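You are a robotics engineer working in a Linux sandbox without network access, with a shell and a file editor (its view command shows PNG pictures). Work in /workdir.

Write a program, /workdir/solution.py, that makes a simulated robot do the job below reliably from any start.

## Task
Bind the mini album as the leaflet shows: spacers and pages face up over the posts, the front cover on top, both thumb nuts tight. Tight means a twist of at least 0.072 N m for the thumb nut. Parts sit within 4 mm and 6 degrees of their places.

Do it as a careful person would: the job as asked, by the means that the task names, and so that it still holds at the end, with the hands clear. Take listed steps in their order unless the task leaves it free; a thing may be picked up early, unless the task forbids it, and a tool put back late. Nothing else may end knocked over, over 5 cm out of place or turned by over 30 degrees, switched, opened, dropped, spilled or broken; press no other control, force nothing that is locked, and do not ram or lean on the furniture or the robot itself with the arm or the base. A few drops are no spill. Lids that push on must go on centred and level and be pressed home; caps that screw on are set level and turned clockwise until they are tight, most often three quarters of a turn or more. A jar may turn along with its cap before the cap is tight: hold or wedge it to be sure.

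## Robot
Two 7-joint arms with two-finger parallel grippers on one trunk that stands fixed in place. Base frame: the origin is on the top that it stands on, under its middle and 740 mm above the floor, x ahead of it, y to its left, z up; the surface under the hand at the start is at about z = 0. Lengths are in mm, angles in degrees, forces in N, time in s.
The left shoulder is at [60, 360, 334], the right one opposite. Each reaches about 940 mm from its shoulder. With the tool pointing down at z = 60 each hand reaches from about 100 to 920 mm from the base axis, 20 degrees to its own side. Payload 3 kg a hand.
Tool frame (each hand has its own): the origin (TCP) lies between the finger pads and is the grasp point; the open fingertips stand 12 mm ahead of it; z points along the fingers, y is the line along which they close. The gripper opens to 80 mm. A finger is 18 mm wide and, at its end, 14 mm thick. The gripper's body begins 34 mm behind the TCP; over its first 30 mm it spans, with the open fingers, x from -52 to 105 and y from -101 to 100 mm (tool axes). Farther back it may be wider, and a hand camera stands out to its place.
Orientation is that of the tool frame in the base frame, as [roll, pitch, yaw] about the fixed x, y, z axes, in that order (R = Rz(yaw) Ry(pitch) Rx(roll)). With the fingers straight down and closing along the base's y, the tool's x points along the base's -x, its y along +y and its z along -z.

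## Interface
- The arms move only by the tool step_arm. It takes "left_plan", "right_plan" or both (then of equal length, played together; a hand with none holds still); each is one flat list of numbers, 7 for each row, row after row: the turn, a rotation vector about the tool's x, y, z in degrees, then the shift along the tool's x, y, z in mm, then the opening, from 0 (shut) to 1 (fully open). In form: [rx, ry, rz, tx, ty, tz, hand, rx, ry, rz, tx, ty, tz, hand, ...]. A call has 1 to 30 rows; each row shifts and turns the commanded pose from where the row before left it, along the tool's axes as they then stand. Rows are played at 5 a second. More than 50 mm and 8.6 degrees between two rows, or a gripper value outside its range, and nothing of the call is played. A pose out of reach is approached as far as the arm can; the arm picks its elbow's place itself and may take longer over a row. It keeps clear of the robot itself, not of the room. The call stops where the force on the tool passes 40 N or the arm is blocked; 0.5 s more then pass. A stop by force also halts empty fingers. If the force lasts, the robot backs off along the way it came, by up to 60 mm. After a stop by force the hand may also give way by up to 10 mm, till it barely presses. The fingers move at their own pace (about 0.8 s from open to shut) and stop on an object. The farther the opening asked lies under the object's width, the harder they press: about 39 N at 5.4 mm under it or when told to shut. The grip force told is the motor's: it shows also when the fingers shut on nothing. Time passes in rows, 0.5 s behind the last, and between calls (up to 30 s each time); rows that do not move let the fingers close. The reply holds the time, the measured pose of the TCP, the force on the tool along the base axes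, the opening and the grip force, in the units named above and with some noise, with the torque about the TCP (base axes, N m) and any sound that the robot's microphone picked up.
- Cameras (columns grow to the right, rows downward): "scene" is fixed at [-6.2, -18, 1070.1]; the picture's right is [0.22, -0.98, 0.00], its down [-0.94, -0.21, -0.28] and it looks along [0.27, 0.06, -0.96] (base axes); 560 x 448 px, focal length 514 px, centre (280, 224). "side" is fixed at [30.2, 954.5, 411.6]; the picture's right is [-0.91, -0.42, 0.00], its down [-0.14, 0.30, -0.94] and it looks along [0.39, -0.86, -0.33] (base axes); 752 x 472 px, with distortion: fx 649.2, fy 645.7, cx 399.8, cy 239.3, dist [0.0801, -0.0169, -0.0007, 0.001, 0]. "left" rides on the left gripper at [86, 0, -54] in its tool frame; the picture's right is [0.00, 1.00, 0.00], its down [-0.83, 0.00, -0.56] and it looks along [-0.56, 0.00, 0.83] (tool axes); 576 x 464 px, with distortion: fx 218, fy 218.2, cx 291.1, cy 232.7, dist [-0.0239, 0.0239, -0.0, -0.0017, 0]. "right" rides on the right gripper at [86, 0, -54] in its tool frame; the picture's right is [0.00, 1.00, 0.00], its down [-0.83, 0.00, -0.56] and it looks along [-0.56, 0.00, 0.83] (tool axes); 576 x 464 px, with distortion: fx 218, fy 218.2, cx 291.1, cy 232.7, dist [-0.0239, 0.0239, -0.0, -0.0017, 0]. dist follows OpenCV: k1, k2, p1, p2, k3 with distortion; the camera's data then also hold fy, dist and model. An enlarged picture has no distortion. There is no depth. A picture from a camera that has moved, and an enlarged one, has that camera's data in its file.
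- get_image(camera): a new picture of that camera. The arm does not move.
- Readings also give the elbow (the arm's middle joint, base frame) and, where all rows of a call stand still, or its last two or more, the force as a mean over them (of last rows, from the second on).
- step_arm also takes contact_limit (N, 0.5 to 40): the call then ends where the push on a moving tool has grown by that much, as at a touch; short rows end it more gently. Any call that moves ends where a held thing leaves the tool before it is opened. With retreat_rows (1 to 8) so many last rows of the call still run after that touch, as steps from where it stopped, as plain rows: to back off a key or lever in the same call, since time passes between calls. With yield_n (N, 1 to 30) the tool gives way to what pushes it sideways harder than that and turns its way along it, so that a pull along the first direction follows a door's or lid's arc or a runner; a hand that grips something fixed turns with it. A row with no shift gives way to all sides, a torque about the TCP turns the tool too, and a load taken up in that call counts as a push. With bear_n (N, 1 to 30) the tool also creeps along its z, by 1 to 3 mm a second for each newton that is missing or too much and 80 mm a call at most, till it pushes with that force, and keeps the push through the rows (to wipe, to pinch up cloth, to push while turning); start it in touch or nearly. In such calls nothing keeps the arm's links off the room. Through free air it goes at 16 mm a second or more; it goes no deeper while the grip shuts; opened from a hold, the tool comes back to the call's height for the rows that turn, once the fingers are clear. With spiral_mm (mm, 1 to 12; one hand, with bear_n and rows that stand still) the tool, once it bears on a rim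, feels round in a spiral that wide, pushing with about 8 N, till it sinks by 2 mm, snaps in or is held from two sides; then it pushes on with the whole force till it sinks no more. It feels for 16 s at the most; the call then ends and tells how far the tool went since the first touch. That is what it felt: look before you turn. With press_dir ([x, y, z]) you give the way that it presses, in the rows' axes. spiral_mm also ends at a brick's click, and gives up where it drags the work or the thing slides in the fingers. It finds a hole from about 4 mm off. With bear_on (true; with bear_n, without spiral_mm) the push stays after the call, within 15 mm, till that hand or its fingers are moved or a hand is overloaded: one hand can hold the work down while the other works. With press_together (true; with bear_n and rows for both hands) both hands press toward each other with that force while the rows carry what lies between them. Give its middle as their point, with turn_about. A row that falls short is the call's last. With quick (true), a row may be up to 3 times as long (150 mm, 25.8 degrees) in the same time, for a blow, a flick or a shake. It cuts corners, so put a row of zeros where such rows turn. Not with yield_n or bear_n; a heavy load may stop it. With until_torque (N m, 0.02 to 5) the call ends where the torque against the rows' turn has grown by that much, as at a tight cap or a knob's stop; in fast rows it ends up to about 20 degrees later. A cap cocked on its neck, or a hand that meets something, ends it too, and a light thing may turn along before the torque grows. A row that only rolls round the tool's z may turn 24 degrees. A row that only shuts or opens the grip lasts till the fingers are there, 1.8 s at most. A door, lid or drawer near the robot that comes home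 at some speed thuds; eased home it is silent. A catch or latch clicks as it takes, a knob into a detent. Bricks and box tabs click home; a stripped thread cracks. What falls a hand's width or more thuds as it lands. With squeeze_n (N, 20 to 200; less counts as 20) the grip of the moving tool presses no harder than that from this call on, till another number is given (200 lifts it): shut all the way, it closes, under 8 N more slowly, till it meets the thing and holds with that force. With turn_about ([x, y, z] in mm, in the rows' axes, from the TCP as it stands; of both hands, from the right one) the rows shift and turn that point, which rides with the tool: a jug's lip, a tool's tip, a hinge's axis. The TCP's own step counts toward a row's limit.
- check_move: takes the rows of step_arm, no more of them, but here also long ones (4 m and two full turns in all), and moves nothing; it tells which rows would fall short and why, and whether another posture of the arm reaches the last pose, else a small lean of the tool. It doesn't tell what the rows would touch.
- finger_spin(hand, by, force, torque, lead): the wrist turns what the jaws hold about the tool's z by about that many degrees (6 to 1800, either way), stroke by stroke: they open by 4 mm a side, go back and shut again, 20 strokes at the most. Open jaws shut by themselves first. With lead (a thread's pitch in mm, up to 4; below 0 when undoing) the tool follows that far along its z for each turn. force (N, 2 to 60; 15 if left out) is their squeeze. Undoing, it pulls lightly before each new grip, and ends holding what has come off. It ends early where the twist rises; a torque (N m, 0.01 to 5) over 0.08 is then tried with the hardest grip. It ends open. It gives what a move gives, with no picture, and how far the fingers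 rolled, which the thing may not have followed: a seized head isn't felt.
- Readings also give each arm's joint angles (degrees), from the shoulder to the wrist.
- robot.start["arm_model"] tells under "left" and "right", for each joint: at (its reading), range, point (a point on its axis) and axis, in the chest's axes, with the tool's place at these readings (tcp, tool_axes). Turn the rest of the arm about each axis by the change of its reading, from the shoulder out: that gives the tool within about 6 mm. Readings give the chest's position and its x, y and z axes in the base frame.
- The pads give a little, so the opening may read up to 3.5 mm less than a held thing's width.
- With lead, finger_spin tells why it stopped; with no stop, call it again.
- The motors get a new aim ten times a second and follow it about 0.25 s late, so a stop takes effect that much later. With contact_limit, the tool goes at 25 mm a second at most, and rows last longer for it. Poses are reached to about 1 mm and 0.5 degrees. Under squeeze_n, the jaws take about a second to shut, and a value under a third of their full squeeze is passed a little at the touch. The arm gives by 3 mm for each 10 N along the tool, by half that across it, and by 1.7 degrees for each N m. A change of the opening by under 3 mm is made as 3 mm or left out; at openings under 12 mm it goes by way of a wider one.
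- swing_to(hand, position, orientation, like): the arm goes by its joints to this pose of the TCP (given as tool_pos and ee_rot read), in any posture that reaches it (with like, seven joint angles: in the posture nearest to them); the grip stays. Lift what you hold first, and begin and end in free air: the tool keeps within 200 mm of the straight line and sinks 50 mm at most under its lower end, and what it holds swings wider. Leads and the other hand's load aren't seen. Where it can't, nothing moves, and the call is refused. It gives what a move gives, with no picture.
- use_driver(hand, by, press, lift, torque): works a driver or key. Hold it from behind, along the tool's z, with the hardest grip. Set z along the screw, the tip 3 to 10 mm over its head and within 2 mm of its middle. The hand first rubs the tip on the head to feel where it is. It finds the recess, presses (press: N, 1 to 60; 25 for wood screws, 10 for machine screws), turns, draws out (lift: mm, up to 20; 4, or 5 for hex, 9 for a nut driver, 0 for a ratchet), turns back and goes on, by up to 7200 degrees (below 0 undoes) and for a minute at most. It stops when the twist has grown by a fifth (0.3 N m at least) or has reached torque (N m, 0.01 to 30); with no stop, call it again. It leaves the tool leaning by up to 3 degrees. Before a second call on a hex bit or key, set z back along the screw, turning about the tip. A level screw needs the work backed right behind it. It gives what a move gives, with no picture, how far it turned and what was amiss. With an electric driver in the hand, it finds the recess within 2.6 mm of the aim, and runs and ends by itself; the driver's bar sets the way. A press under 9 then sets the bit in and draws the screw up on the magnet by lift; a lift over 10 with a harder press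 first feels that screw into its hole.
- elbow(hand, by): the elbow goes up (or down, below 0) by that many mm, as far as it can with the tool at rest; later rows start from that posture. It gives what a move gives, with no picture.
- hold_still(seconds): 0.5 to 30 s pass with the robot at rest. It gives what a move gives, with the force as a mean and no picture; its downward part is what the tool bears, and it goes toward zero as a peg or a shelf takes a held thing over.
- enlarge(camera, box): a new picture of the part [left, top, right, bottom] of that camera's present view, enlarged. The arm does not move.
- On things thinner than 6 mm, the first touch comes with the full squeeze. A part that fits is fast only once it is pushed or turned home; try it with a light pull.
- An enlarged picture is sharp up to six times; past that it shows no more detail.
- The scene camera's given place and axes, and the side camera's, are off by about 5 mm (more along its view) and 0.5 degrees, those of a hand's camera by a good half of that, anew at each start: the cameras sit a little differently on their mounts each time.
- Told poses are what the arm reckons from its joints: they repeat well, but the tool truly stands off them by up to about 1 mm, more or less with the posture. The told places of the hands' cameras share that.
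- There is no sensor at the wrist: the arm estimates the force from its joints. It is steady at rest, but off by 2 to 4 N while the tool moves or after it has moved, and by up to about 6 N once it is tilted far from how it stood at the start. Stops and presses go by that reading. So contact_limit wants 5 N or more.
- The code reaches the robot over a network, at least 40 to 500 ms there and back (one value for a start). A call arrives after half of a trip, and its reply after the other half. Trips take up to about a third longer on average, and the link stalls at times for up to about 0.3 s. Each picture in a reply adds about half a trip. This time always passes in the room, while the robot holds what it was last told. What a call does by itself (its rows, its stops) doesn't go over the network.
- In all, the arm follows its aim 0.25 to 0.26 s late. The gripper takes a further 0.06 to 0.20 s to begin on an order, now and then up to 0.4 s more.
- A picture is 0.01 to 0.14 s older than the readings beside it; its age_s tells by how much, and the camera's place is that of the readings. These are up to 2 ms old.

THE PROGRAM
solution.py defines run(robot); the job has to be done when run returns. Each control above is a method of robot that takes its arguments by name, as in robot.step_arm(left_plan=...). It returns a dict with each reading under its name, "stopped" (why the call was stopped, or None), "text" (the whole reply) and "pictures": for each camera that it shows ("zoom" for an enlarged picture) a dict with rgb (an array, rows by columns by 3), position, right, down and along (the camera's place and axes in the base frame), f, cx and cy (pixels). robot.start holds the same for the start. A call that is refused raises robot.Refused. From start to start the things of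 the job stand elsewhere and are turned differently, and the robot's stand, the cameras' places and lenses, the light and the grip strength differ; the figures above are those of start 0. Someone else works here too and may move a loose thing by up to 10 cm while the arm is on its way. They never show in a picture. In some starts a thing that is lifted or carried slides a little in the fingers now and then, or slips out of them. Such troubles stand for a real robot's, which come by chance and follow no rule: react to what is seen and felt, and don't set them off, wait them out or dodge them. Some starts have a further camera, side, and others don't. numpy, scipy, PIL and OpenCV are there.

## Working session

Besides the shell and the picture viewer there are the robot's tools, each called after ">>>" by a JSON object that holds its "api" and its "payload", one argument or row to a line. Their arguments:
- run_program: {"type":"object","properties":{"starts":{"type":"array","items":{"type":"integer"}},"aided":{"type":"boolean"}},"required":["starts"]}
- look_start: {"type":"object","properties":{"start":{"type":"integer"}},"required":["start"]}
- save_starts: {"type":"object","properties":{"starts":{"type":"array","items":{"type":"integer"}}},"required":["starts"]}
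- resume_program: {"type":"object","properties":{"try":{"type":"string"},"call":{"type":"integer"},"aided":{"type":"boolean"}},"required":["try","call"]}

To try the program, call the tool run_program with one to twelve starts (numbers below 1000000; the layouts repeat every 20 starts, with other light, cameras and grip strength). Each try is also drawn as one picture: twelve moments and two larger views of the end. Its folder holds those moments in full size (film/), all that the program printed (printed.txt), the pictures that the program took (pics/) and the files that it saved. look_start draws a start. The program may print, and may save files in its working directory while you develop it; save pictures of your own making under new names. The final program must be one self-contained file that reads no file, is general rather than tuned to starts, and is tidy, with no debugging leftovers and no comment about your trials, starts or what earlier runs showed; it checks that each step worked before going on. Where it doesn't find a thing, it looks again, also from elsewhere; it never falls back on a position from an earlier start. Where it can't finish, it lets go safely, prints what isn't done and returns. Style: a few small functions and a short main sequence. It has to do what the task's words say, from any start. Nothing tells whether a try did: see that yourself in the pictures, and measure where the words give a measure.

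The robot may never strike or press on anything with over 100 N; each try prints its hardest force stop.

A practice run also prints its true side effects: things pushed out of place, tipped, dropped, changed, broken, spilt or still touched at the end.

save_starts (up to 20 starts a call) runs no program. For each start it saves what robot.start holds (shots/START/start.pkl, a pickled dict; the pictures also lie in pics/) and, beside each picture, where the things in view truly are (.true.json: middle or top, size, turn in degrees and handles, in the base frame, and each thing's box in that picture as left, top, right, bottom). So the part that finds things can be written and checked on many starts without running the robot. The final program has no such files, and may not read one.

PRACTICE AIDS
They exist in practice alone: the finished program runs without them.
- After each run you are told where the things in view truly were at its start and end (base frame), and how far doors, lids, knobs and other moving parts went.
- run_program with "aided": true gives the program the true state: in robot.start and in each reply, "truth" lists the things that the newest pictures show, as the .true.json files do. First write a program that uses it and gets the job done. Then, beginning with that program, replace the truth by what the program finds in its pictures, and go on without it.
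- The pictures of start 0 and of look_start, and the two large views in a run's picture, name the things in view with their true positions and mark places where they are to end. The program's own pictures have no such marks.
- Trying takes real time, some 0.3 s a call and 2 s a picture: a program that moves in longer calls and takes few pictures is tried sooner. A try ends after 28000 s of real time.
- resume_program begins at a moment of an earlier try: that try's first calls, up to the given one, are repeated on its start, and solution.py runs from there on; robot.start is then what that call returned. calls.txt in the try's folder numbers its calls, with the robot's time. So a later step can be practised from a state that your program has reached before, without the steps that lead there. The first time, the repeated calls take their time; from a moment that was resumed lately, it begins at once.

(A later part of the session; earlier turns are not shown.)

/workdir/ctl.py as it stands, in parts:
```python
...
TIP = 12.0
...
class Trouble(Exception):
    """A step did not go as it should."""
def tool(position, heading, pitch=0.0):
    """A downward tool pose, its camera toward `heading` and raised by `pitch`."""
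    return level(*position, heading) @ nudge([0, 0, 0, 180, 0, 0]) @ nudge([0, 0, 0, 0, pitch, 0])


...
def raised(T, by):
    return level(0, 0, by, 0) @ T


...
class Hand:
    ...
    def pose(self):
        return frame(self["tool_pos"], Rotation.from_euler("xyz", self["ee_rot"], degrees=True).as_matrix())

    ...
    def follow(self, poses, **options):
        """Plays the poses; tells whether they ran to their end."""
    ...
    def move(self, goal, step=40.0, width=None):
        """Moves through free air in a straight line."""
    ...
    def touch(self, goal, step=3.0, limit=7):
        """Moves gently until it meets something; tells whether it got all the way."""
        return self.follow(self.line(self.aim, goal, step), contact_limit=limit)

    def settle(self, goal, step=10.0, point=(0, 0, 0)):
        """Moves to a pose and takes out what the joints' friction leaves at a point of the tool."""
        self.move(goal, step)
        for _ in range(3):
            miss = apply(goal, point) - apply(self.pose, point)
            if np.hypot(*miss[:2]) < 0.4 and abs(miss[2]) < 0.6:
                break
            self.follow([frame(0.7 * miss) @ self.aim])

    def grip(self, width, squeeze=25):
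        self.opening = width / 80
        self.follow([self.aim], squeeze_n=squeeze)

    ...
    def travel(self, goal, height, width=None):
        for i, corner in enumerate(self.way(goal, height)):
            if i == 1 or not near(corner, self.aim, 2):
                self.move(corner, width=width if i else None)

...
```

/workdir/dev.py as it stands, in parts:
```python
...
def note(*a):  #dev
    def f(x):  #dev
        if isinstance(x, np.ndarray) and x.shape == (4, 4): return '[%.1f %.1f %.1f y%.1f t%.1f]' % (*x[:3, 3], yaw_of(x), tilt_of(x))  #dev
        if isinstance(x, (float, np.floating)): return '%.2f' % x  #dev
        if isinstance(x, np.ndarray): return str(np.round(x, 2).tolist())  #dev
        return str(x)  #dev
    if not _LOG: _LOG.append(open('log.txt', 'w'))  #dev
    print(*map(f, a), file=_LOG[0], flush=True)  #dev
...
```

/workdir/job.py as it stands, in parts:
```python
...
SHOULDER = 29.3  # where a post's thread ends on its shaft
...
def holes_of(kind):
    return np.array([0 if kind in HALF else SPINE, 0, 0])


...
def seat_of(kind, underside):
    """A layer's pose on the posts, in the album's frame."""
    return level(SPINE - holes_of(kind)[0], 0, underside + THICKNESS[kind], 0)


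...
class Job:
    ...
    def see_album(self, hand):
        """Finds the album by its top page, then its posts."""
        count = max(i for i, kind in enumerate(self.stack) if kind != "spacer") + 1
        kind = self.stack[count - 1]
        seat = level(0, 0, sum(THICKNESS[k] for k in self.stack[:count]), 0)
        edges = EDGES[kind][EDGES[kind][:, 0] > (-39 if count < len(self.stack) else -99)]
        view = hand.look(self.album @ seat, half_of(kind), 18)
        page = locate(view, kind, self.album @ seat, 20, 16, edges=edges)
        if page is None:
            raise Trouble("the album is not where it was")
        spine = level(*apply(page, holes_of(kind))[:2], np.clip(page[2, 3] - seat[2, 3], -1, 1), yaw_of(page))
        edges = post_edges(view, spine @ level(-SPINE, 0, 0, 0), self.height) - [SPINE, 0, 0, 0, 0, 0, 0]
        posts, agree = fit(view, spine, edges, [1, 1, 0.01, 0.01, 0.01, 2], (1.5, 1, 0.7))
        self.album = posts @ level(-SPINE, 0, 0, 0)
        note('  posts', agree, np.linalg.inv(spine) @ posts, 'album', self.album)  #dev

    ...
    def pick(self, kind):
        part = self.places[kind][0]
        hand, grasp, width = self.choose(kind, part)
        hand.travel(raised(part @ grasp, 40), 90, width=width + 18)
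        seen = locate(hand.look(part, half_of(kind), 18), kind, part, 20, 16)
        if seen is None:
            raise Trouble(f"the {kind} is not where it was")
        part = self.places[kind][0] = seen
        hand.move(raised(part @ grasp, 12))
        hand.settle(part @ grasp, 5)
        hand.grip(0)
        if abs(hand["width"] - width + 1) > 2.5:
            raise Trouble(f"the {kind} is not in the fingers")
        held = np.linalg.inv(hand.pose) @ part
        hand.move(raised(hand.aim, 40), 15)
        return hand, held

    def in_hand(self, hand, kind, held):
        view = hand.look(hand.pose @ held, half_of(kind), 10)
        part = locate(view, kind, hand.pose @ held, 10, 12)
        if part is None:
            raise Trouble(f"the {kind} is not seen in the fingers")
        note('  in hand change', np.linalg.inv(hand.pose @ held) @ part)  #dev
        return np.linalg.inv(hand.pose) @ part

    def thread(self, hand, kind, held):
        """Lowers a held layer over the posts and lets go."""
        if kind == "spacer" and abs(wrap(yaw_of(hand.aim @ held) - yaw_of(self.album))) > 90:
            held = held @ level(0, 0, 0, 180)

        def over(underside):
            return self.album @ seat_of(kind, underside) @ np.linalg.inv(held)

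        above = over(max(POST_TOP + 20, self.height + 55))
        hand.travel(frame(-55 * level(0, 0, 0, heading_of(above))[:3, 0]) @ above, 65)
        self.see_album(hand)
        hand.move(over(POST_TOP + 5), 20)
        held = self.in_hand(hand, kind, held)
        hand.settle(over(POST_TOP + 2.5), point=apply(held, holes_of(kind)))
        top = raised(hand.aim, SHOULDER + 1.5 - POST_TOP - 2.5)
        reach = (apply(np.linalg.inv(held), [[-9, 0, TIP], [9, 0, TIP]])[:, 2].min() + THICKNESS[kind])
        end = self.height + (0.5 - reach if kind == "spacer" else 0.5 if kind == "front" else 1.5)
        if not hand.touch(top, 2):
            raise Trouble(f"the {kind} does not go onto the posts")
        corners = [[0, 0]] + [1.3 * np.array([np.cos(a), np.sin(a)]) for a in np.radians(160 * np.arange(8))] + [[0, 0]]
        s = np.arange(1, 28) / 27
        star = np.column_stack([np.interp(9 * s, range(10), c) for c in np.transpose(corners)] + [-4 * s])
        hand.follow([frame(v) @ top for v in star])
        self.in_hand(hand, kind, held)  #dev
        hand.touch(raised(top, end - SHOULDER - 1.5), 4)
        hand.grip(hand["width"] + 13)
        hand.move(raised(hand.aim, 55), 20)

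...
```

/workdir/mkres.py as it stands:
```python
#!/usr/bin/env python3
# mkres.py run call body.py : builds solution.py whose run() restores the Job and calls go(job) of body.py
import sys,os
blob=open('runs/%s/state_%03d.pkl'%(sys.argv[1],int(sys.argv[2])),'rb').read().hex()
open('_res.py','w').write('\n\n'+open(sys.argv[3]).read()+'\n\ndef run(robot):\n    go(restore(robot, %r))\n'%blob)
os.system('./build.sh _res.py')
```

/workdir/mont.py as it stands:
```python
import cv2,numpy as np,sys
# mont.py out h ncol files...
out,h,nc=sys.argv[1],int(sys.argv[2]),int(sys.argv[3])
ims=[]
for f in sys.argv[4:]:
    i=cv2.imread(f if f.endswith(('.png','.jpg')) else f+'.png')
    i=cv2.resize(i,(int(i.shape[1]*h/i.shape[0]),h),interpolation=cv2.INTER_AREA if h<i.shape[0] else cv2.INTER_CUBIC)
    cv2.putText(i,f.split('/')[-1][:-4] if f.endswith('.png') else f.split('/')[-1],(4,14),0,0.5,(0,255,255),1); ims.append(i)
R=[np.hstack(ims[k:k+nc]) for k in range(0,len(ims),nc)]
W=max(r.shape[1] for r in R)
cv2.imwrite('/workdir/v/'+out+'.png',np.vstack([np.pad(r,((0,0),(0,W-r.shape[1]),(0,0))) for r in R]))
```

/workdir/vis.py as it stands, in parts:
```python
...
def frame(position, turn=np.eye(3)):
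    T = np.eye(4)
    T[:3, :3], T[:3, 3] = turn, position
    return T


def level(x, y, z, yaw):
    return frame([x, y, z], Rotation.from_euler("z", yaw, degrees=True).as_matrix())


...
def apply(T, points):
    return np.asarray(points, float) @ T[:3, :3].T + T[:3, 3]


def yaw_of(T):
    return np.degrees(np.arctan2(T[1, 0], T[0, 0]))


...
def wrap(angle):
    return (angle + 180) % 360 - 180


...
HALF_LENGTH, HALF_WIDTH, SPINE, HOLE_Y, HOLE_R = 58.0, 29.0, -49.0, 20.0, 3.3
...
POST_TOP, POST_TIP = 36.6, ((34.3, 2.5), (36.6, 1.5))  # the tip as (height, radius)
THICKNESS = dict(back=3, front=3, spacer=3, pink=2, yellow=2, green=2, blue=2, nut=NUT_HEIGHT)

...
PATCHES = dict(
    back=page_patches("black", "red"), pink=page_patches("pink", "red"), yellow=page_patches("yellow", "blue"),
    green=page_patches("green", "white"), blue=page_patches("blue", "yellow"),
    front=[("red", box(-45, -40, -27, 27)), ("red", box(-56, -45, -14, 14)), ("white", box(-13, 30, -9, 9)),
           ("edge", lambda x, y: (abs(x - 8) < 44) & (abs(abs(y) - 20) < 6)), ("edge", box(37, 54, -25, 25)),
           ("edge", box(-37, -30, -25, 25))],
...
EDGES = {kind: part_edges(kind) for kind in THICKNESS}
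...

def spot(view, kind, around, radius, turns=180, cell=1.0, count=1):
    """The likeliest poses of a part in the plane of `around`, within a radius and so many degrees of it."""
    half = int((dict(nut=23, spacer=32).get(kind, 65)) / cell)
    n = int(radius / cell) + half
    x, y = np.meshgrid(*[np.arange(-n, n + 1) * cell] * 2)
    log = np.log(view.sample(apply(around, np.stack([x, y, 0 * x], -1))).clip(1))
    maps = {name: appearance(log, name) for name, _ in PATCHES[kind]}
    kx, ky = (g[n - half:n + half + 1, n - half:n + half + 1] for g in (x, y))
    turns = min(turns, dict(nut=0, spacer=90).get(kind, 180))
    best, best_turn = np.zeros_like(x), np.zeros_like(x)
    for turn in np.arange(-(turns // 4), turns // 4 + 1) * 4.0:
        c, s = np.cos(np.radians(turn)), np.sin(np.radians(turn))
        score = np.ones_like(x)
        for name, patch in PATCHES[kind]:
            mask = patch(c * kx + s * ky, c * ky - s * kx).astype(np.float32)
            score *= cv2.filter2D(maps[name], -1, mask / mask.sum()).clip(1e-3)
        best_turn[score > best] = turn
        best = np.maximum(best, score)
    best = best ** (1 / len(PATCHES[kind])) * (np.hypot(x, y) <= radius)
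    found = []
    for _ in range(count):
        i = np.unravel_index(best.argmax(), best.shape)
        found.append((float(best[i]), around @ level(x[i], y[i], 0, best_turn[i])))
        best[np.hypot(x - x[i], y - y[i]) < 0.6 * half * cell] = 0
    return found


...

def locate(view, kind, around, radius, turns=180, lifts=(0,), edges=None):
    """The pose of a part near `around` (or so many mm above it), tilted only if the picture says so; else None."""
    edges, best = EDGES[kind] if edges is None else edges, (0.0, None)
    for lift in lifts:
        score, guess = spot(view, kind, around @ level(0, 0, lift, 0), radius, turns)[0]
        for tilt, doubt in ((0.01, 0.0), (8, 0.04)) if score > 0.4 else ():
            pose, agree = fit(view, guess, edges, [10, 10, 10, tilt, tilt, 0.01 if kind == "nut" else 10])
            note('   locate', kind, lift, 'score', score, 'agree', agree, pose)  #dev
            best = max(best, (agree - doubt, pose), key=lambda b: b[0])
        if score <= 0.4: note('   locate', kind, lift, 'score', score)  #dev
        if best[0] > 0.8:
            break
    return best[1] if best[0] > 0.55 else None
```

```bash
cd /workdir && tail -22 runs/008_start0/log.txt | cut -c1-230; echo; tail -9 runs/008_start5/log.txt | cut -c1-200; echo; tail -22 runs/008_start6/log.txt | cut -c1-200; python3 mont.py m 380 3 $(ls runs/008_start0/c*.jpg | tail -2) $(ls runs/008_start5/c*.jpg | tail -2) $(ls runs/008_start6/c*.jpg | tail -2)
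```

```text
#36 enlarge R 
   locate spacer 0 score 0.84 agree 0.96 [221.4 -114.3 16.9 y-80.1 t0.0]
   locate spacer 0 score 0.84 agree 0.96 [221.4 -114.3 16.7 y-80.1 t0.6]
#37 step_arm R  [222.1, -114.1, 37.7] [1.0, 3.1, 0.1] 35.40 0.00 0.26 [21, 17, 24, 154, 21, 41, 17]
#38 step_arm R  [222.2, -114.5, 25.9] [1.6, 1.4, 0.3] 35.40 0.20 0.08 [22, 19, 24, 154, 20, 39, 17]
#39 step_arm R  [221.5, -114.0, 25.8] [0.2, 2.3, -1.4] 35.40 0.00 0.11 [22, 19, 24, 154, 20, 39, 18]
#40 step_arm R {'squeeze_n': 25} [221.6, -114.0, 25.8] [-0.1, 2.3, -1.2] 17.10 22.50 0.12 [22, 19, 24, 154, 20, 39, 17]
#41 step_arm R  [221.3, -114.4, 65.4] [-0.1, 1.1, 0.1] 17.10 23.10 0.10 [20, 10, 26, 155, 22, 46, 17]
#42 step_arm R  [413.3, 155.9, 69.9] [0.3, 0.9, -0.2] 17.10 22.50 0.03 [33, 49, 20, 88, 12, 69, 42]
#43 enlarge R 
   locate back 0 score 1.00 agree 0.99 [360.0 107.0 2.9 y-89.7 t0.0]
   locate back 0 score 1.00 agree 0.99 [360.0 107.0 3.1 y-89.8 t0.4]
  posts 0.94 [0.0 -0.0 -0.0 y-0.1 t0.0] album [359.9 107.0 -0.1 y-89.9 t0.0]
#44 step_arm R  [360.5, 156.5, 53.0] [-0.1, 2.2, 1.8] 17.10 22.00 0.13 [34, 46, 21, 97, 14, 62, 43]
#45 enlarge R 
   locate spacer 0 score 0.77 agree 0.92 [359.4 156.8 44.7 y-90.1 t0.2]
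   locate spacer 0 score 0.77 agree 0.90 [359.4 156.8 44.5 y-90.0 t1.5]
  in hand change [-0.6 -0.9 0.7 y-0.1 t0.0]
#46 step_arm R  [361.2, 155.5, 49.8] [0.3, 2.0, -0.6] 17.10 22.10 0.29 [34, 46, 21, 97, 14, 61, 43]
#47 step_arm R {'contact_limit': 7} [360.9, 155.4, 47.8] [-0.4, 2.0, -0.6] 17.10 22.60 0.23 [34, 46, 21, 97, 14, 61, 43] stopped in row 3 (right hand): the force on the tool changed by as much as was asked; the commanded pose now 
#48 step_arm R  [361.2, 156.1, 120.6] [-1.4, 0.7, 0.5] 17.10 22.50 0.13 [33, 39, 23, 98, 15, 68, 45]
#49 step_arm R  [353.0, -468.8, 301.2] [-0.4, 2.7, 1.2] 17.10 22.10 0.17 [-8, -43, -12, 161, -10, 62, -13]

#124 step_arm L  [289.2, -126.2, 23.6] [-1.6, 0.5, -0.3] 76.00 0.00 0.02 [26, 40, 35, 124, -47, 30, 8]
#125 step_arm L {'squeeze_n': 25} [289.7, -126.1, 23.6] [-1.4, -0.1, -0.1] 57.00 23.90 0.07 [26, 40, 35, 124, -47, 30, 8]
#126 step_arm L  [289.4, -125.5, 63.7] [-0.5, 2.0, 0.2] 57.00 24.20 0.00 [22, 34, 40, 127, -42, 33, 4]
#127 step_arm L  [289.5, -125.3, 65.9] [-0.9, 1.2, -0.2] 57.00 23.40 -0.08 [22, 34, 40, 127, -41, 33, 4]
#128 step_arm L  [331.2, 72.0, 76.2] [0.4, -0.4, 0.3] 57.00 24.40 -0.04 [-9, 15, 48, 154, -36, 19, -19]
#129 enlarge L 
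   locate pink 0 score 0.34
#130 step_arm L  [330.5, 71.7, 121.1] [0.8, 1.8, -0.8] 57.00 24.60 -0.03 [-30, 0, 77, 157, 0, 23, -45]
#131 step_arm L  [420.3, 498.8, 401.7] [0.6, 1.4, -2.1] 57.00 24.40 0.04 [-57, -36, 29, 138, 17, 75, -17]

   locate yellow 0 score 0.92 agree 0.95 [307.6 -120.6 16.7 y-100.0 t0.2]
#117 step_arm L  [311.6, -105.9, 36.3] [0.4, -0.5, 0.0] 76.20 0.10 -0.02 [-59, -51, 125, 124, 67, 44, -80]
#118 step_arm L  [311.2, -105.4, 23.5] [0.6, -0.7, 1.1] 76.20 0.10 0.25 [-61, -51, 127, 124, 67, 42, -81]
#119 step_arm L  [310.2, -106.3, 23.8] [0.6, -0.4, 0.3] 76.20 0.10 0.19 [-61, -51, 127, 124, 67, 42, -81]
#120 step_arm L  [310.3, -106.2, 23.8] [0.6, -0.5, 0.2] 76.20 0.10 0.19 [-61, -51, 127, 124, 67, 42, -81]
#121 step_arm L  [310.6, -104.8, 23.7] [-0.8, 0.3, 0.1] 76.20 0.10 0.19 [-61, -51, 127, 124, 67, 42, -81]
#122 step_arm L {'squeeze_n': 25} [310.5, -104.9, 24.5] [0.7, 0.1, 0.8] 57.00 22.30 0.02 [-61, -51, 127, 124, 67, 42, -81]
#123 step_arm L  [309.8, -105.4, 64.0] [0.5, -0.4, -0.8] 57.00 22.80 -0.20 [-57, -47, 122, 126, 62, 44, -78]
#124 step_arm L  [294.0, 80.6, 75.0] [0.3, 0.7, 0.3] 57.00 22.30 0.12 [-44, -32, 108, 156, 68, 32, -85]
#125 enlarge L 
   locate pink 0 score 0.43 agree 0.67 [293.4 141.3 8.1 y-89.6 t0.0]
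   locate pink 0 score 0.43 agree 0.67 [293.6 141.6 8.0 y-89.6 t1.3]
  posts 0.00 [0.0 0.0 0.0 y-0.0 t0.0] album [293.4 141.3 0.1 y-89.6 t0.0]
#126 step_arm L  [293.4, 157.3, 51.0] [-0.3, -0.5, 0.0] 57.00 22.70 0.07 [-52, -29, 114, 162, 81, 27, -104]
#127 enlarge L 
   locate yellow 0 score 0.84 agree 0.87 [294.7 141.3 43.1 y-90.0 t0.1]
   locate yellow 0 score 0.84 agree 0.92 [294.7 141.1 42.9 y-90.0 t0.4]
  in hand change [0.4 1.2 -0.5 y-0.5 t0.2]
#128 step_arm L  [292.0, 157.5, 49.1] [0.4, -0.4, 0.2] 57.00 22.40 -0.06 [-52, -30, 115, 162, 81, 27, -104]
#129 step_arm L {'contact_limit': 7} [291.9, 157.6, 47.1] [-1.4, 0.0, 2.9] 57.00 22.80 0.02 [-53, -30, 115, 162, 82, 27, -104] stopped in row 3 (left hand): the force on the tool changed by as much as
#130 step_arm L  [291.7, 157.1, 119.6] [-0.2, -0.3, 0.5] 57.00 22.70 0.13 [-21, -35, 80, 168, 64, 39, -90]
#131 step_arm L  [420.4, 499.8, 400.5] [0.7, 0.7, 1.0] 57.00 22.50 0.03 [-76, -45, 43, 137, 29, 81, -28]
```

View /workdir/v/m.png

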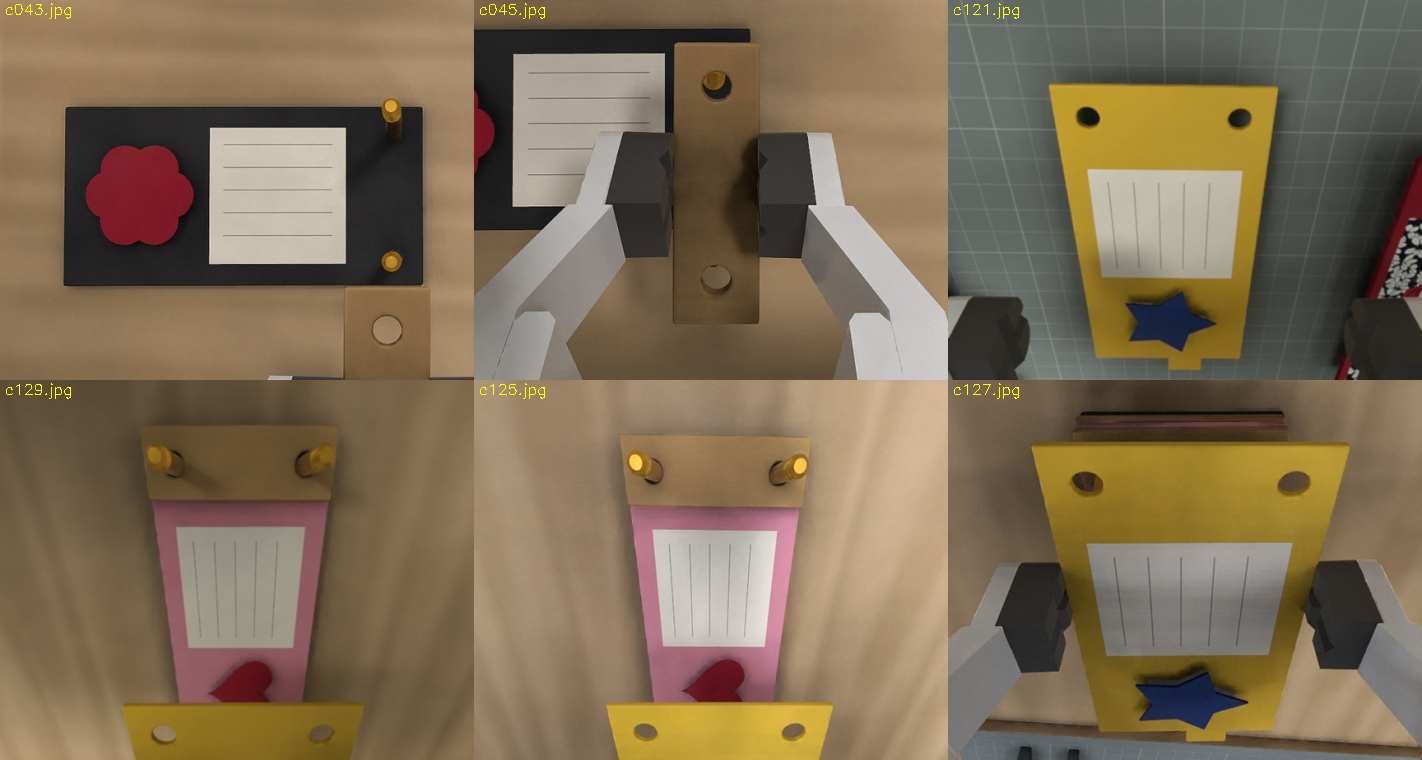

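```bash
cd /workdir && python3 - <<'E'
s=open('vis.py').read()
s=s.replace('''def spot(view, kind, around, radius, turns=180, cell=1.0, count=1):
    """The likeliest poses of a part in the plane of `around`, within a radius and so many degrees of it."""''','''def spot(view, kind, around, radius, turns=180, cell=1.0, count=1, span=WHOLE):
    """The likeliest poses of a part in the plane of `around`, within a radius and so many degrees of it.
    `span` is the stretch of the part's length that is in view."""''')
s=s.replace('''    turns = min(turns, dict(nut=0''','''    patches = [(name, patch) for name, patch in PATCHES[kind] if (patch(kx, ky) & (kx < span[1])).any()]
    turns = min(turns, dict(nut=0''')
s=s.replace('''        for name, patch in PATCHES[kind]:
            mask = patch(c * kx + s * ky, c * ky - s * kx).astype(np.float32)''','''        for name, patch in patches:
            mask = (patch(c * kx + s * ky, c * ky - s * kx) & (c * kx + s * ky < span[1])).astype(np.float32)''')
s=s.replace("best = best ** (1 / len(PATCHES[kind]))","best = best ** (1 / len(patches))")
s=s.replace("lifts=(0,), edges=None):","lifts=(0,), span=WHOLE):")
s=s.replace("    edges, best = EDGES[kind] if edges is None else edges, (0.0, None)","    edges, best = EDGES[kind][(EDGES[kind][:, 0] > span[0]) & (EDGES[kind][:, 0] < span[1])], (0.0, None)")
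s=s.replace("radius, turns)[0]\n        for tilt","radius, turns, span=span)[0]\n        for tilt")
s=s.replace("if score > 0.4 else ()","if score > 0.5 else ()").replace("if score <= 0.4","if score <= 0.5")
s=s.replace("THICKNESS = dict(","WHOLE = (-99, 99)\nTHICKNESS = dict(",1)
open('vis.py','w').write(s)
s=open('job.py').read()
s=s.replace('''        edges = EDGES[kind][EDGES[kind][:, 0] > (-39 if count < len(self.stack) else -99)]
''','')
s=s.replace("20, 16, edges=edges)","20, 16, span=(-39 if count < len(self.stack) else -99, 20))")
open('job.py','w').write(s)
E
ls runs/008_start0/state*; cat > b1.py <<'E'
def go(job):
    kind='spacer'
    hand,held=job.pick(kind)
    if abs(wrap(yaw_of(hand.aim @ held) - yaw_of(job.album))) > 90: held = held @ level(0, 0, 0, 180)
    def over(u,d=(0,0)): return frame([*d,0]) @ job.album @ seat_of(kind,u) @ np.linalg.inv(held)
    for d in ((0,0),(0,0),(0.6,0),(0,0.6),(1.2,0),(0,-1.2),(-1.8,0),(0,1.8)):
        above=over(58)
        hand.travel(frame([55,0,0]) @ above, 65)
        job.see_album(hand); a0=job.album
        hand.move(over(POST_TOP+5),20)
        held=job.in_hand(hand,kind,held)
        hand.settle(over(POST_TOP+2.5,d),point=apply(held,holes_of(kind)))
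        out=[]
        for k in range(13):
            g=raised(hand.aim,-1); hand.follow([g,g,g,g])
            p=hand.pose@held; e=np.linalg.inv(job.album@seat_of(kind,0))@p
            out.append('%.1f:%.0f'%(e[2,3],hand['force'][2]))
            if k==1: e0=p[:2,3]-(job.album@seat_of(kind,0))[:2,3]
            if hand['force'][2]>11: break
        job.in_hand(hand,kind,held)
        hand.move(raised(hand.aim,25),5)
        print(d,np.round(e0,1),np.round(apply(a0,[SPINE,0,0])[:2],1),' '.join(out),job.link.n)
E
python3 mkres.py 008_start0 $(ls runs/008_start0/state* | head -1 | sed 's/.*state_0*//;s/.pkl//') b1.py
```

```text
runs/008_start0/state_031.pkl
```

>>> {"api": "resume_program", "payload": {
  "try": "008_start0",
  "call": 31
}}

```text
start 0: the program ran to its end; ended at 321 s after 182 calls; force stops 0; side effects: album spacer0 is still touched; picture: runs/009_start0/film.png
truly, at the start (base frame, mm): album back cover middle [359.0, 105.0, 18.0], turned 173.0 degrees; spacer strip middle [221.0, -115.0, 16.0], turned -80.0 degrees; pink album page middle [365.0, 336.0, 17.0], turned -85.0 degrees; spacer strip middle [230.0, -164.0, 16.0], turned -80.0 degrees; yellow album page middle [331.0, -160.0, 17.0], turned -80.0 degrees; spacer strip middle [239.0, -213.0, 16.0], turned -80.0 degrees; green album page middle [457.0, 420.0, 17.0], turned -85.0 degrees; spacer strip middle [247.0, -262.0, 16.0], turned -80.0 degrees; blue album page middle [261.0, 372.0, 17.0], turned -85.0 degrees; spacer strip middle [256.0, -312.0, 16.0], turned -80.0 degrees; album front cover middle [432.0, -159.0, 16.0], turned -80.0 degrees; thumb nut middle [353.0, -284.0, 12.0], turned 100.0 degrees; thumb nut middle [412.0, -274.0, 12.0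], turned 100.0 degrees; mini album leaflet middle [650.0, 108.0, 133.0], turned -90.0 degrees; mini album parts board middle [339.0, -206.0, 7.0], turned -80.0 degrees; mini album parts board middle [360.0, 385.0, 7.0], turned -85.0 degrees
truly, at the end (base frame, mm): album back cover middle [362.0, 106.0, 18.0], turned -90.0 degrees; spacer strip middle [363.0, 158.0, 58.0], turned -90.0 degrees; pink album page middle [365.0, 336.0, 17.0], turned -85.0 degrees; spacer strip middle [230.0, -164.0, 16.0], turned -80.0 degrees; yellow album page middle [331.0, -160.0, 17.0], turned -80.0 degrees; spacer strip middle [239.0, -213.0, 16.0], turned -80.0 degrees; green album page middle [457.0, 420.0, 17.0], turned -85.0 degrees; spacer strip middle [247.0, -262.0, 16.0], turned -80.0 degrees; blue album page middle [261.0, 372.0, 17.0], turned -85.0 degrees; spacer strip middle [256.0, -312.0, 16.0], turned -80.0 degrees; album front cover middle [432.0, -159.0, 16.0], turned -80.0 degrees; thumb nut middle [353.0, -284.0, 12.0], turned 100.0 degrees; thumb nut middle [412.0, -274.0, 12.0], turned 100.0 degrees; mini album parts board middle [360.0, 385.0, 7.0], turned -85.0 degrees; mini album leaflet middle [650.0, 108.0, 133.0], turned -90.0 degrees; mini album parts board middle [339.0, -206.0, 7.0], turned -80.0 degrees
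(0, 0) [0.  0.4] [359.7 155.7] 37.8:3 36.6:1 35.8:1 34.9:1 33.7:2 32.8:1 31.7:1 30.7:1 29.6:0 29.2:3 29.1:4 29.0:6 28.9:9 63
(0, 0) [0.3 0.2] [360.3 156. ] 38.4:1 37.3:-1 36.2:1 35.7:3 33.9:0 32.8:0 31.7:0 30.7:1 29.9:2 29.1:2 29.0:5 29.0:7 28.6:10 84
(0.6, 0) [0.7 0.4] [361.2 156.4] 37.9:1 36.9:2 36.0:2 35.1:0 34.0:1 33.1:2 31.9:2 31.0:2 30.0:2 29.3:2 29.2:4 29.2:6 29.2:9 105
(0, 0.6) [0.1 0.8] [362.3 156.3] 37.8:2 36.7:3 36.0:1 36.0:1 34.2:0 33.3:1 32.3:1 31.4:2 30.4:1 29.4:2 28.8:3 28.7:5 28.6:7 128
(1.2, 0) [ 0.7 -0.2] [362.1 157.2] 37.9:2 36.9:0 35.8:-1 35.0:-1 34.1:1 33.1:1 31.9:1 30.9:2 30.0:2 29.9:5 29.3:6 29.1:7 28.2:8 151
(0, -1.2) [-0.3 -1.1] [363.2 157.6] 38.1:1 37.1:2 36.6:3 34.8:-0 33.8:0 32.7:-0 31.9:1 30.9:1 29.9:1 28.9:2 27.9:0 26.8:1 25.8:0 174
(-1.8, 0) [-2.1 -0.1] [363.2 156.9] 38.4:-0 37.6:1 36.6:2 35.2:0 34.3:0 33.1:1 32.5:1 31.1:1 30.1:0 29.3:-1 27.7:1 26.7:2 25.6:2 197
(0, 1.8) [0.8 1.6] [362.1 157.1] 38.5:0 37.6:1 36.7:2 36.7:4 36.6:6 36.6:9 36.7:13 213
```

```bash
cd /workdir && ls runs/009_start0/c*.jpg | tr '\n' ' ' | sed 's/runs.009_start0.//g'; grep -E 'locate|posts|change' runs/009_start0/log.txt | cut -c1-120 | awk 'NR>2' | grep -v 'XX' | head -44
```

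```text
c036.jpg c045.jpg c047.jpg c062.jpg c065.jpg c067.jpg c083.jpg c086.jpg c088.jpg c104.jpg c107.jpg c109.jpg c127.jpg c130.jpg c132.jpg c150.jpg c153.jpg c155.jpg c173.jpg c176.jpg c178.jpg c196.jpg c199.jpg c202.jpg c212.jpg    locate back 0 score 0.95 agree 0.98 [359.9 106.7 3.3 y-89.7 t0.0]
   locate back 0 score 0.95 agree 0.98 [359.9 106.7 3.4 y-89.7 t1.1]
  posts 0.92 [-0.0 -0.0 -0.0 y-0.2 t0.0] album [359.7 106.7 0.3 y-89.9 t0.0]
   locate spacer 0 score 0.77 agree 0.87 [359.2 157.1 45.9 y-89.9 t0.3]
   locate spacer 0 score 0.77 agree 0.91 [359.3 157.0 45.4 y-89.8 t1.2]
  in hand change [-0.5 -0.5 0.4 y0.1 t1.0]
   locate spacer 0 score 0.79 agree 0.87 [360.5 157.0 32.3 y-89.9 t0.4]
   locate spacer 0 score 0.79 agree 0.87 [360.4 157.0 32.1 y-89.8 t1.3]
  in hand change [-0.2 -0.1 0.1 y-0.1 t0.0]
   locate back 0 score 0.98 agree 0.98 [360.3 107.1 3.1 y-90.1 t0.0]
   locate back 0 score 0.98 agree 0.98 [360.2 107.1 3.2 y-90.1 t1.2]
  posts 0.94 [0.0 -0.1 -0.0 y-0.1 t0.0] album [360.1 107.0 0.1 y-90.3 t0.0]
   locate spacer 0 score 0.78 agree 0.91 [360.8 156.2 44.4 y-90.5 t0.3]
   locate spacer 0 score 0.78 agree 0.91 [360.8 156.2 44.3 y-90.5 t0.6]
  in hand change [0.3 -0.7 -0.5 y-0.2 t0.0]
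   locate spacer 0 score 0.80 agree 0.86 [361.9 157.3 32.2 y-90.0 t0.4]
   locate spacer 0 score 0.80 agree 0.87 [361.9 157.3 32.4 y-90.0 t0.4]
  in hand change [-0.3 0.4 0.6 y0.1 t0.0]
   locate back 0 score 0.98 agree 0.98 [360.9 107.5 3.1 y-90.5 t0.0]
   locate back 0 score 0.98 agree 0.99 [360.8 107.5 3.2 y-90.5 t1.2]
  posts 0.96 [0.0 -0.1 -0.0 y-0.2 t0.0] album [360.6 107.4 0.1 y-90.7 t0.0]
   locate spacer 0 score 0.79 agree 0.91 [363.1 157.3 45.6 y-90.5 t0.2]
   locate spacer 0 score 0.79 agree 0.91 [363.1 157.3 45.6 y-90.5 t1.1]
  in hand change [-0.4 0.5 0.5 y-0.0 t0.0]
   locate spacer 0 score 0.79 agree 0.86 [362.7 157.4 32.6 y-90.5 t0.2]
   locate spacer 0 score 0.79 agree 0.85 [362.7 157.4 32.7 y-90.5 t0.2]
  in hand change [-0.1 0.0 0.3 y0.1 t0.0]
   locate back 0 score 0.96 agree 0.99 [361.7 107.4 3.3 y-90.8 t0.0]
   locate back 0 score 0.96 agree 0.99 [361.6 107.4 3.5 y-90.8 t1.2]
  posts 0.96 [0.0 -0.1 -0.0 y-0.2 t0.0] album [361.4 107.3 0.3 y-91.0 t0.0]
   locate spacer 0 score 0.79 agree 0.90 [364.2 156.7 45.1 y-90.5 t0.3]
   locate spacer 0 score 0.79 agree 0.90 [364.2 156.7 45.1 y-90.5 t0.5]
  in hand change [0.1 -0.3 -0.4 y-0.0 t0.0]
   locate spacer 0 score 0.80 agree 0.82 [363.0 157.2 32.4 y-91.0 t0.3]
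   locate spacer 0 score 0.80 agree 0.81 [363.0 157.2 32.5 y-91.0 t0.2]
  in hand change [-0.0 0.3 0.5 y0.1 t0.0]
   locate back 0 score 0.98 agree 0.99 [361.6 107.8 3.0 y-90.9 t0.0]
   locate back 0 score 0.98 agree 1.00 [361.6 107.8 3.2 y-90.9 t1.2]
  posts 0.86 [-0.5 -0.3 -0.0 y1.3 t0.0] album [362.4 108.2 -0.0 y-89.6 t0.0]
   locate spacer 0 score 0.81 agree 0.91 [364.6 157.6 45.5 y-89.7 t0.3]
   locate spacer 0 score 0.81 agree 0.91 [364.5 157.6 45.4 y-89.6 t1.7]
  in hand change [-0.0 0.5 1.0 y0.1 t0.0]
   locate spacer 0 score 0.79 agree 0.73 [363.4 158.3 33.0 y-89.9 t0.2]
   locate spacer 0 score 0.79 agree 0.82 [363.4 158.3 30.5 y-89.9 t5.6]
```

```bash
cd /workdir && python3 - <<'E'
import cv2,numpy as np
R=[]
for b in ((235,45,345,155),(235,285,345,395)):
  ims=[]
  for f in ('c062','c083','c104','c127','c173','c196'):
    i=cv2.imread('runs/009_start0/%s.jpg'%f)[b[1]:b[3],b[0]:b[2]]
    i=cv2.resize(i,None,fx=2.2,fy=2.2,interpolation=cv2.INTER_CUBIC); i=np.clip(i*1.6,0,255).astype(np.uint8); ims.append(i)
  R.append(np.hstack(ims))
cv2.imwrite('v/m.png',np.vstack(R))
E
```

```text
(no output)
```

View /workdir/v/m.png

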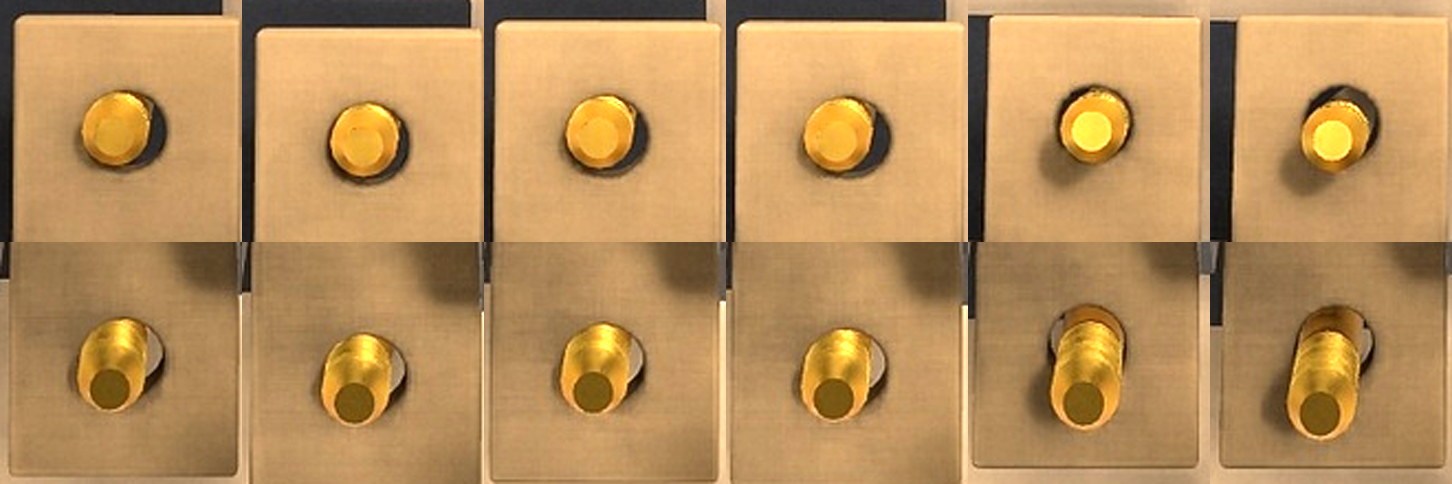

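```bash
cd /workdir && python3 - <<'E'
s=open('ctl.py').read()
i=s.index('    def settle('); j=s.index('    def grip(')
s=s[:i]+'''    def descend(self, goal, point=(0, 0, 0), heights=(10, 6.5, 3, 0)):
        """Comes down on a pose in stages, taking out what the joints' friction leaves at a point of the tool."""
        offset = np.zeros(3)
        for height in heights:
            self.move(frame(offset) @ raised(goal, height), 20)
            miss = apply(raised(goal, height), point) - apply(self.pose, point)
            offset = np.clip(offset + 0.8 * miss, -2, 2)
        note('  descend miss', miss)  #dev

    def wiggle(self, depth, size=1.3):
        """Sinks while stroking to and fro along a star, so that holes slip over what they rest on."""
        corners = [(0, 0)] + [(size * np.cos(a), size * np.sin(a)) for a in np.radians(160 * np.arange(8))] + [(0, 0)]
        s, start = np.arange(1, 28) / 27, self.aim
        path = np.column_stack([np.interp(9 * s, range(10), c) for c in np.transpose(corners)] + [-depth * s])
        return self.follow([frame(v) @ start for v in path], contact_limit=16)

'''+s[j:]
open('ctl.py','w').write(s)
s=open('job.py').read()
s=s.replace('''        hand.move(raised(part @ grasp, 12))
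        hand.settle(part @ grasp, 5)
''','''        hand.descend(part @ grasp, heights=(12, 4, 0))
''')
i=s.index('        hand.move(over(POST_TOP + 5), 20)'); j=s.index('        hand.grip(hand["width"] + 13)')
s=s[:i]+'''        hand.move(over(POST_TOP + 15), 20)
        held = self.in_hand(hand, kind, held)
        hand.descend(over(POST_TOP + 1.5), apply(held, holes_of(kind)), (9, 6, 3, 0))
        top = hand.aim
        tips = apply(np.linalg.inv(held), [[-9, 0, TIP], [9, 0, TIP]])[:, 2].min() + THICKNESS[kind]
        end = self.height + (0.5 - tips if kind == "spacer" else 0.5 if kind == "front" else 1.5)
        if not hand.wiggle(POST_TOP - SHOULDER):
            raise Trouble(f"the {kind} does not go onto the posts")
        hand.wiggle(4)
        self.in_hand(hand, kind, held)  #dev
        hand.touch(raised(top, end - POST_TOP - 1.5), 4, 10)
'''+s[j:]
open('job.py','w').write(s)
E
cat > b1.py <<'E'
def go(job):
    kind='spacer'
    hand,held=job.pick(kind)
    if abs(wrap(yaw_of(hand.aim @ held) - yaw_of(job.album))) > 90: held = held @ level(0, 0, 0, 180)
    def over(u,d=(0,0)): return frame([*d,0]) @ job.album @ seat_of(kind,u) @ np.linalg.inv(held)
    for d in ((0,0),(0,0),(0,0),(0.8,0),(0,0.8),(-0.8,0),(0,-0.8),(1.5,0),(0,1.5),(-1.5,0),(0,-1.5),(1.6,1.6),(-1.6,-1.6),(0,3)):
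        above=over(58)
        hand.travel(frame([55,0,0]) @ above, 65)
        job.see_album(hand); a0=job.album
        hand.move(over(POST_TOP+15),20)
        held=job.in_hand(hand,kind,held)
        hand.descend(over(POST_TOP+1.5,d),apply(held,holes_of(kind)),(9,6,3,0))
        def st():
            p=hand.pose@held; s=job.album@seat_of(kind,0)
            return '%s F%.0f'%(np.round(p[:3,3]-s[:3,3],1),hand['force'][2])
        out=[st()]
        out.append(str(hand.wiggle(POST_TOP-SHOULDER))); out.append(st())
        out.append(str(hand.wiggle(4))); out.append(st())
        hand.move(raised(hand.aim,25),5)
        print(d,np.round(apply(a0,[SPINE,0,0])[:2],1),' '.join(out))
E
python3 mkres.py 008_start0 31 b1.py
```

```text
(no output)
```

>>> {"api": "resume_program", "payload": {
  "try": "008_start0",
  "call": 31
}}

```text
start 0: the program crashed; ended at 263 s after 93 calls; force stops 0; side effects: none; picture: runs/010_start0/film.png
truly, at the start (base frame, mm): album back cover middle [359.0, 105.0, 18.0], turned 173.0 degrees; spacer strip middle [221.0, -115.0, 16.0], turned -80.0 degrees; pink album page middle [365.0, 336.0, 17.0], turned -85.0 degrees; spacer strip middle [230.0, -164.0, 16.0], turned -80.0 degrees; yellow album page middle [331.0, -160.0, 17.0], turned -80.0 degrees; spacer strip middle [239.0, -213.0, 16.0], turned -80.0 degrees; green album page middle [457.0, 420.0, 17.0], turned -85.0 degrees; spacer strip middle [247.0, -262.0, 16.0], turned -80.0 degrees; blue album page middle [261.0, 372.0, 17.0], turned -85.0 degrees; spacer strip middle [256.0, -312.0, 16.0], turned -80.0 degrees; album front cover middle [432.0, -159.0, 16.0], turned -80.0 degrees; thumb nut middle [353.0, -284.0, 12.0], turned 100.0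 degrees; thumb nut middle [412.0, -274.0, 12.0], turned 100.0 degrees; mini album leaflet middle [650.0, 108.0, 133.0], turned -90.0 degrees; mini album parts board middle [339.0, -206.0, 7.0], turned -80.0 degrees; mini album parts board middle [360.0, 385.0, 7.0], turned -85.0 degrees
truly, at the end (base frame, mm): album back cover middle [362.0, 108.0, 18.0], turned -91.0 degrees; spacer strip middle [363.0, 158.0, 5.0], turned -91.0 degrees; pink album page middle [365.0, 336.0, 17.0], turned -85.0 degrees; spacer strip middle [230.0, -164.0, 16.0], turned -80.0 degrees; yellow album page middle [331.0, -160.0, 17.0], turned -80.0 degrees; spacer strip middle [239.0, -213.0, 16.0], turned -80.0 degrees; green album page middle [457.0, 420.0, 17.0], turned -85.0 degrees; spacer strip middle [247.0, -262.0, 16.0], turned -80.0 degrees; blue album page middle [261.0, 372.0, 17.0], turned -85.0 degrees; spacer strip middle [256.0, -312.0, 16.0], turned -80.0 degrees; album front cover middle [432.0, -159.0, 16.0], turned -80.0 degrees; thumb nut middle [353.0, -284.0, 12.0], turned 100.0 degrees; mini album parts board middle [360.0, 385.0, 7.0], turned -85.0 degrees; mini album leaflet middle [650.0, 108.0, 133.0], turned -90.0 degrees; mini album parts board middle [339.0, -206.0, 7.0], turned -80.0 degrees
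^^^^^^^^^^^^^^^^^^^^^^^^^^^^^^^^^^^^^^^^^^^^^^^^^^^^^^^^^^^^^^^^^^^^^^^^^^^^^^^^^^^^^^^^^^^^^^^^^^^^^^^^^^^^^^^^^^^^^^^^^^^^^^^^^^^^^^^^^^^^^^^^^^^^^^^^^^^^^^^^^^^^^^^^^^^^^^^^^^^^^^^^^^^^^^^^^^^^^^^^^^^^^^^^^^^^^^^^^^^^^^^^^^^^^^^^^^^^^^^^^^^^^^^^^^^^^^^^^^^^^^^^^^^^^^^^^^^^^^^^^^^^^^^^^^^^^^^^^^^^^^^^^^^^^^^^^^^^^^^^^^^^^^^^^^^^^^^^^^^^^^^^^^^^^^^^^^^^^^^^^^^^^^^^^^^^^^^^^^^^^^^^^^^^^^^^^^^^^^^^^^^^^^^^^^^^^^^^^^^^^^^^^^^^^^^^^^^^^^^^^^^^^^^^^^^^^^^^^^^^^^^^^^^^^^^^^^^^^^^^^^^^^^^^^^^^^^^^^^^^^^^^^^^^^^^^^^^^^^^^^^^^^^^^^^^^^^^^^^^^^^^^^^^^^^^^^^^^^^^^^^^^^^^^^^^^^^^^^^^^^^^^^^^^^^^^^^^^^^^^^^^^^^^^^^^^^^^^^^^^^^^^^^^^^^^^^^^^^^^^^^^^^^^^^^^^^^^^^^^^^^^^^^^^^^^^^^^^^^^^^^^^^^^^^^^^^^^^^^^^^^^^^^^^^^^^^^^^^^^^^^^^^^^^^^^^^^^^^^^^^^^^^^^^^^^^^^^^^^^^^^^^^^^^^^^^^^^^^^^^^^^^^^^^^^^^^^^^^^^^^^^^^^^^^^^^^^^^^^^^^^^^^^^^^^^^^^^^^^^^^^^^^^^^^^^^^^^^^^^^^^^^^^^^^^^^^^^^^^^^^^^^^^^^^^^^^^^^^^^^^^^^^^^^^^^^^^^^^^^^^^^^^^^^^^^^^^^^^^^^^^^^^^^^^^^^^^^^^^^^^^^^^^^^^^^^^^^^^^^^^^^^^^^^^^^^^^^^^^^^^^^^^^^^^^^^^^^^^^^^^^^^^^^^^^^^^^^^^^^^^^^^^^^^^^^^^^^^^^^^^^^^^^^^^^^^^^^^^^^^^^^^^^^^^^^^^^^^^^^^^^^^^^^^^^^^^^^^^^^^^^^^^^^^^^^^^^^^^^^^^^^^^^^^^^^^^^^^^^^^^^^^^^^^^^^^^^^^^^^^^^^^^^^^^^^^^^^^^^^^^^^^^^^^^^^^^^^^^^^^^^^^^^^^^^^^^^^^^^^^^^^^^^^^^^^^^^^^^^^^^^^^^^^^^^^^^^^^^^^^^^^^^^^^^^^^^^^^^^^^^^^^^^^^^^^^^^^^^^^^^^^^^^^^^^^^^^^^^^^^^^^^^^^^^^^^^^^^^^^^^^^^^^^^^^^^^^^^^^^^^^^^^^^^^^^^^^^^^^^^^^^^^^^^^^^^^^^^^^^^^^^^^^^^^^^^^^^^^^^^^^^^^^^^^^^^^^^^^^^^^^^^^^^^^^^^^^^^^^^^^^^^^^^^^^^^^^^^^^^^^^^^^^^^^^^^^^^^^^^^^^^^^^^^^^^^^^^^^^^^^^^^^^^^^^^^^^^^^^^^^^^^^^^^^^^^^^^^^^^^^^^^^^^^^^^^^^^^^^^^^^^^^^^^^^^^^^^^^^^^^^^^^^^^^^^^^^^^^^^^^^^^^^^^^^^^^^^^^^^^^^^^^^^^^^^^^^^^^^^^^^^^^^^^^^^^^^^^^^^^^^^^^^^^^^^^^^^^^^^^^^^^^^^^^^^^^^^^^^^^^^^^^^^^^^^^^^^^^^^^^^^^^^^^^^^^^^^^^^^^^^^^^^^^^^^^^^^^^^^^^^^^^^^^^^^^^^^^^^^^^^^^^^^^^^^^^^^^^^^^^^^^^^^^^^^^^^^^^^^^^^^^^^^^^^^^^^^^^^^^^^^^^^^^^^^^^^^^^^^^^^^^^^^^^^^^^^^^^^^^^^^^^^^^^^^^^^^^^^^^^^^^^^^^^^^^^^^^^^^^^^^^^^^^^^^^^^^^^^^^^^^^^^^^^^^^^^^^^^^^^^^^^^^^^^^^^^^^^^^^^^^^^^^^^^^^^^^^^^^^^^^^^^^^^^^^^^^^^^^^^^^^^^^^^^^^^^^^^^^^^^^^^^^^^^^^^^^^^^^^^^^^^^^^^^^^^^^^^^^^^^^^^^^^^^^^^^^^^^^^^^^^^^^^^^^^^^^^^^^^^^^^^^^^^^^^^^^^^^^^^^^^^^^^^^^^^^^^^^^^^^^^^^^^^^^^^^^^^^^^^^^^^^^^^^^^^^^^^^^^^^^^^^^^^^^^^^^^^^^^^^^
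  File "solution.py", line 690, in go
    held=job.in_hand(hand,kind,held)
  File "solution.py", line 635, in in_hand
    raise Trouble(f"the {kind} is not seen in the fingers")
<run_path>.Trouble: the spacer is not seen in the fingers
```

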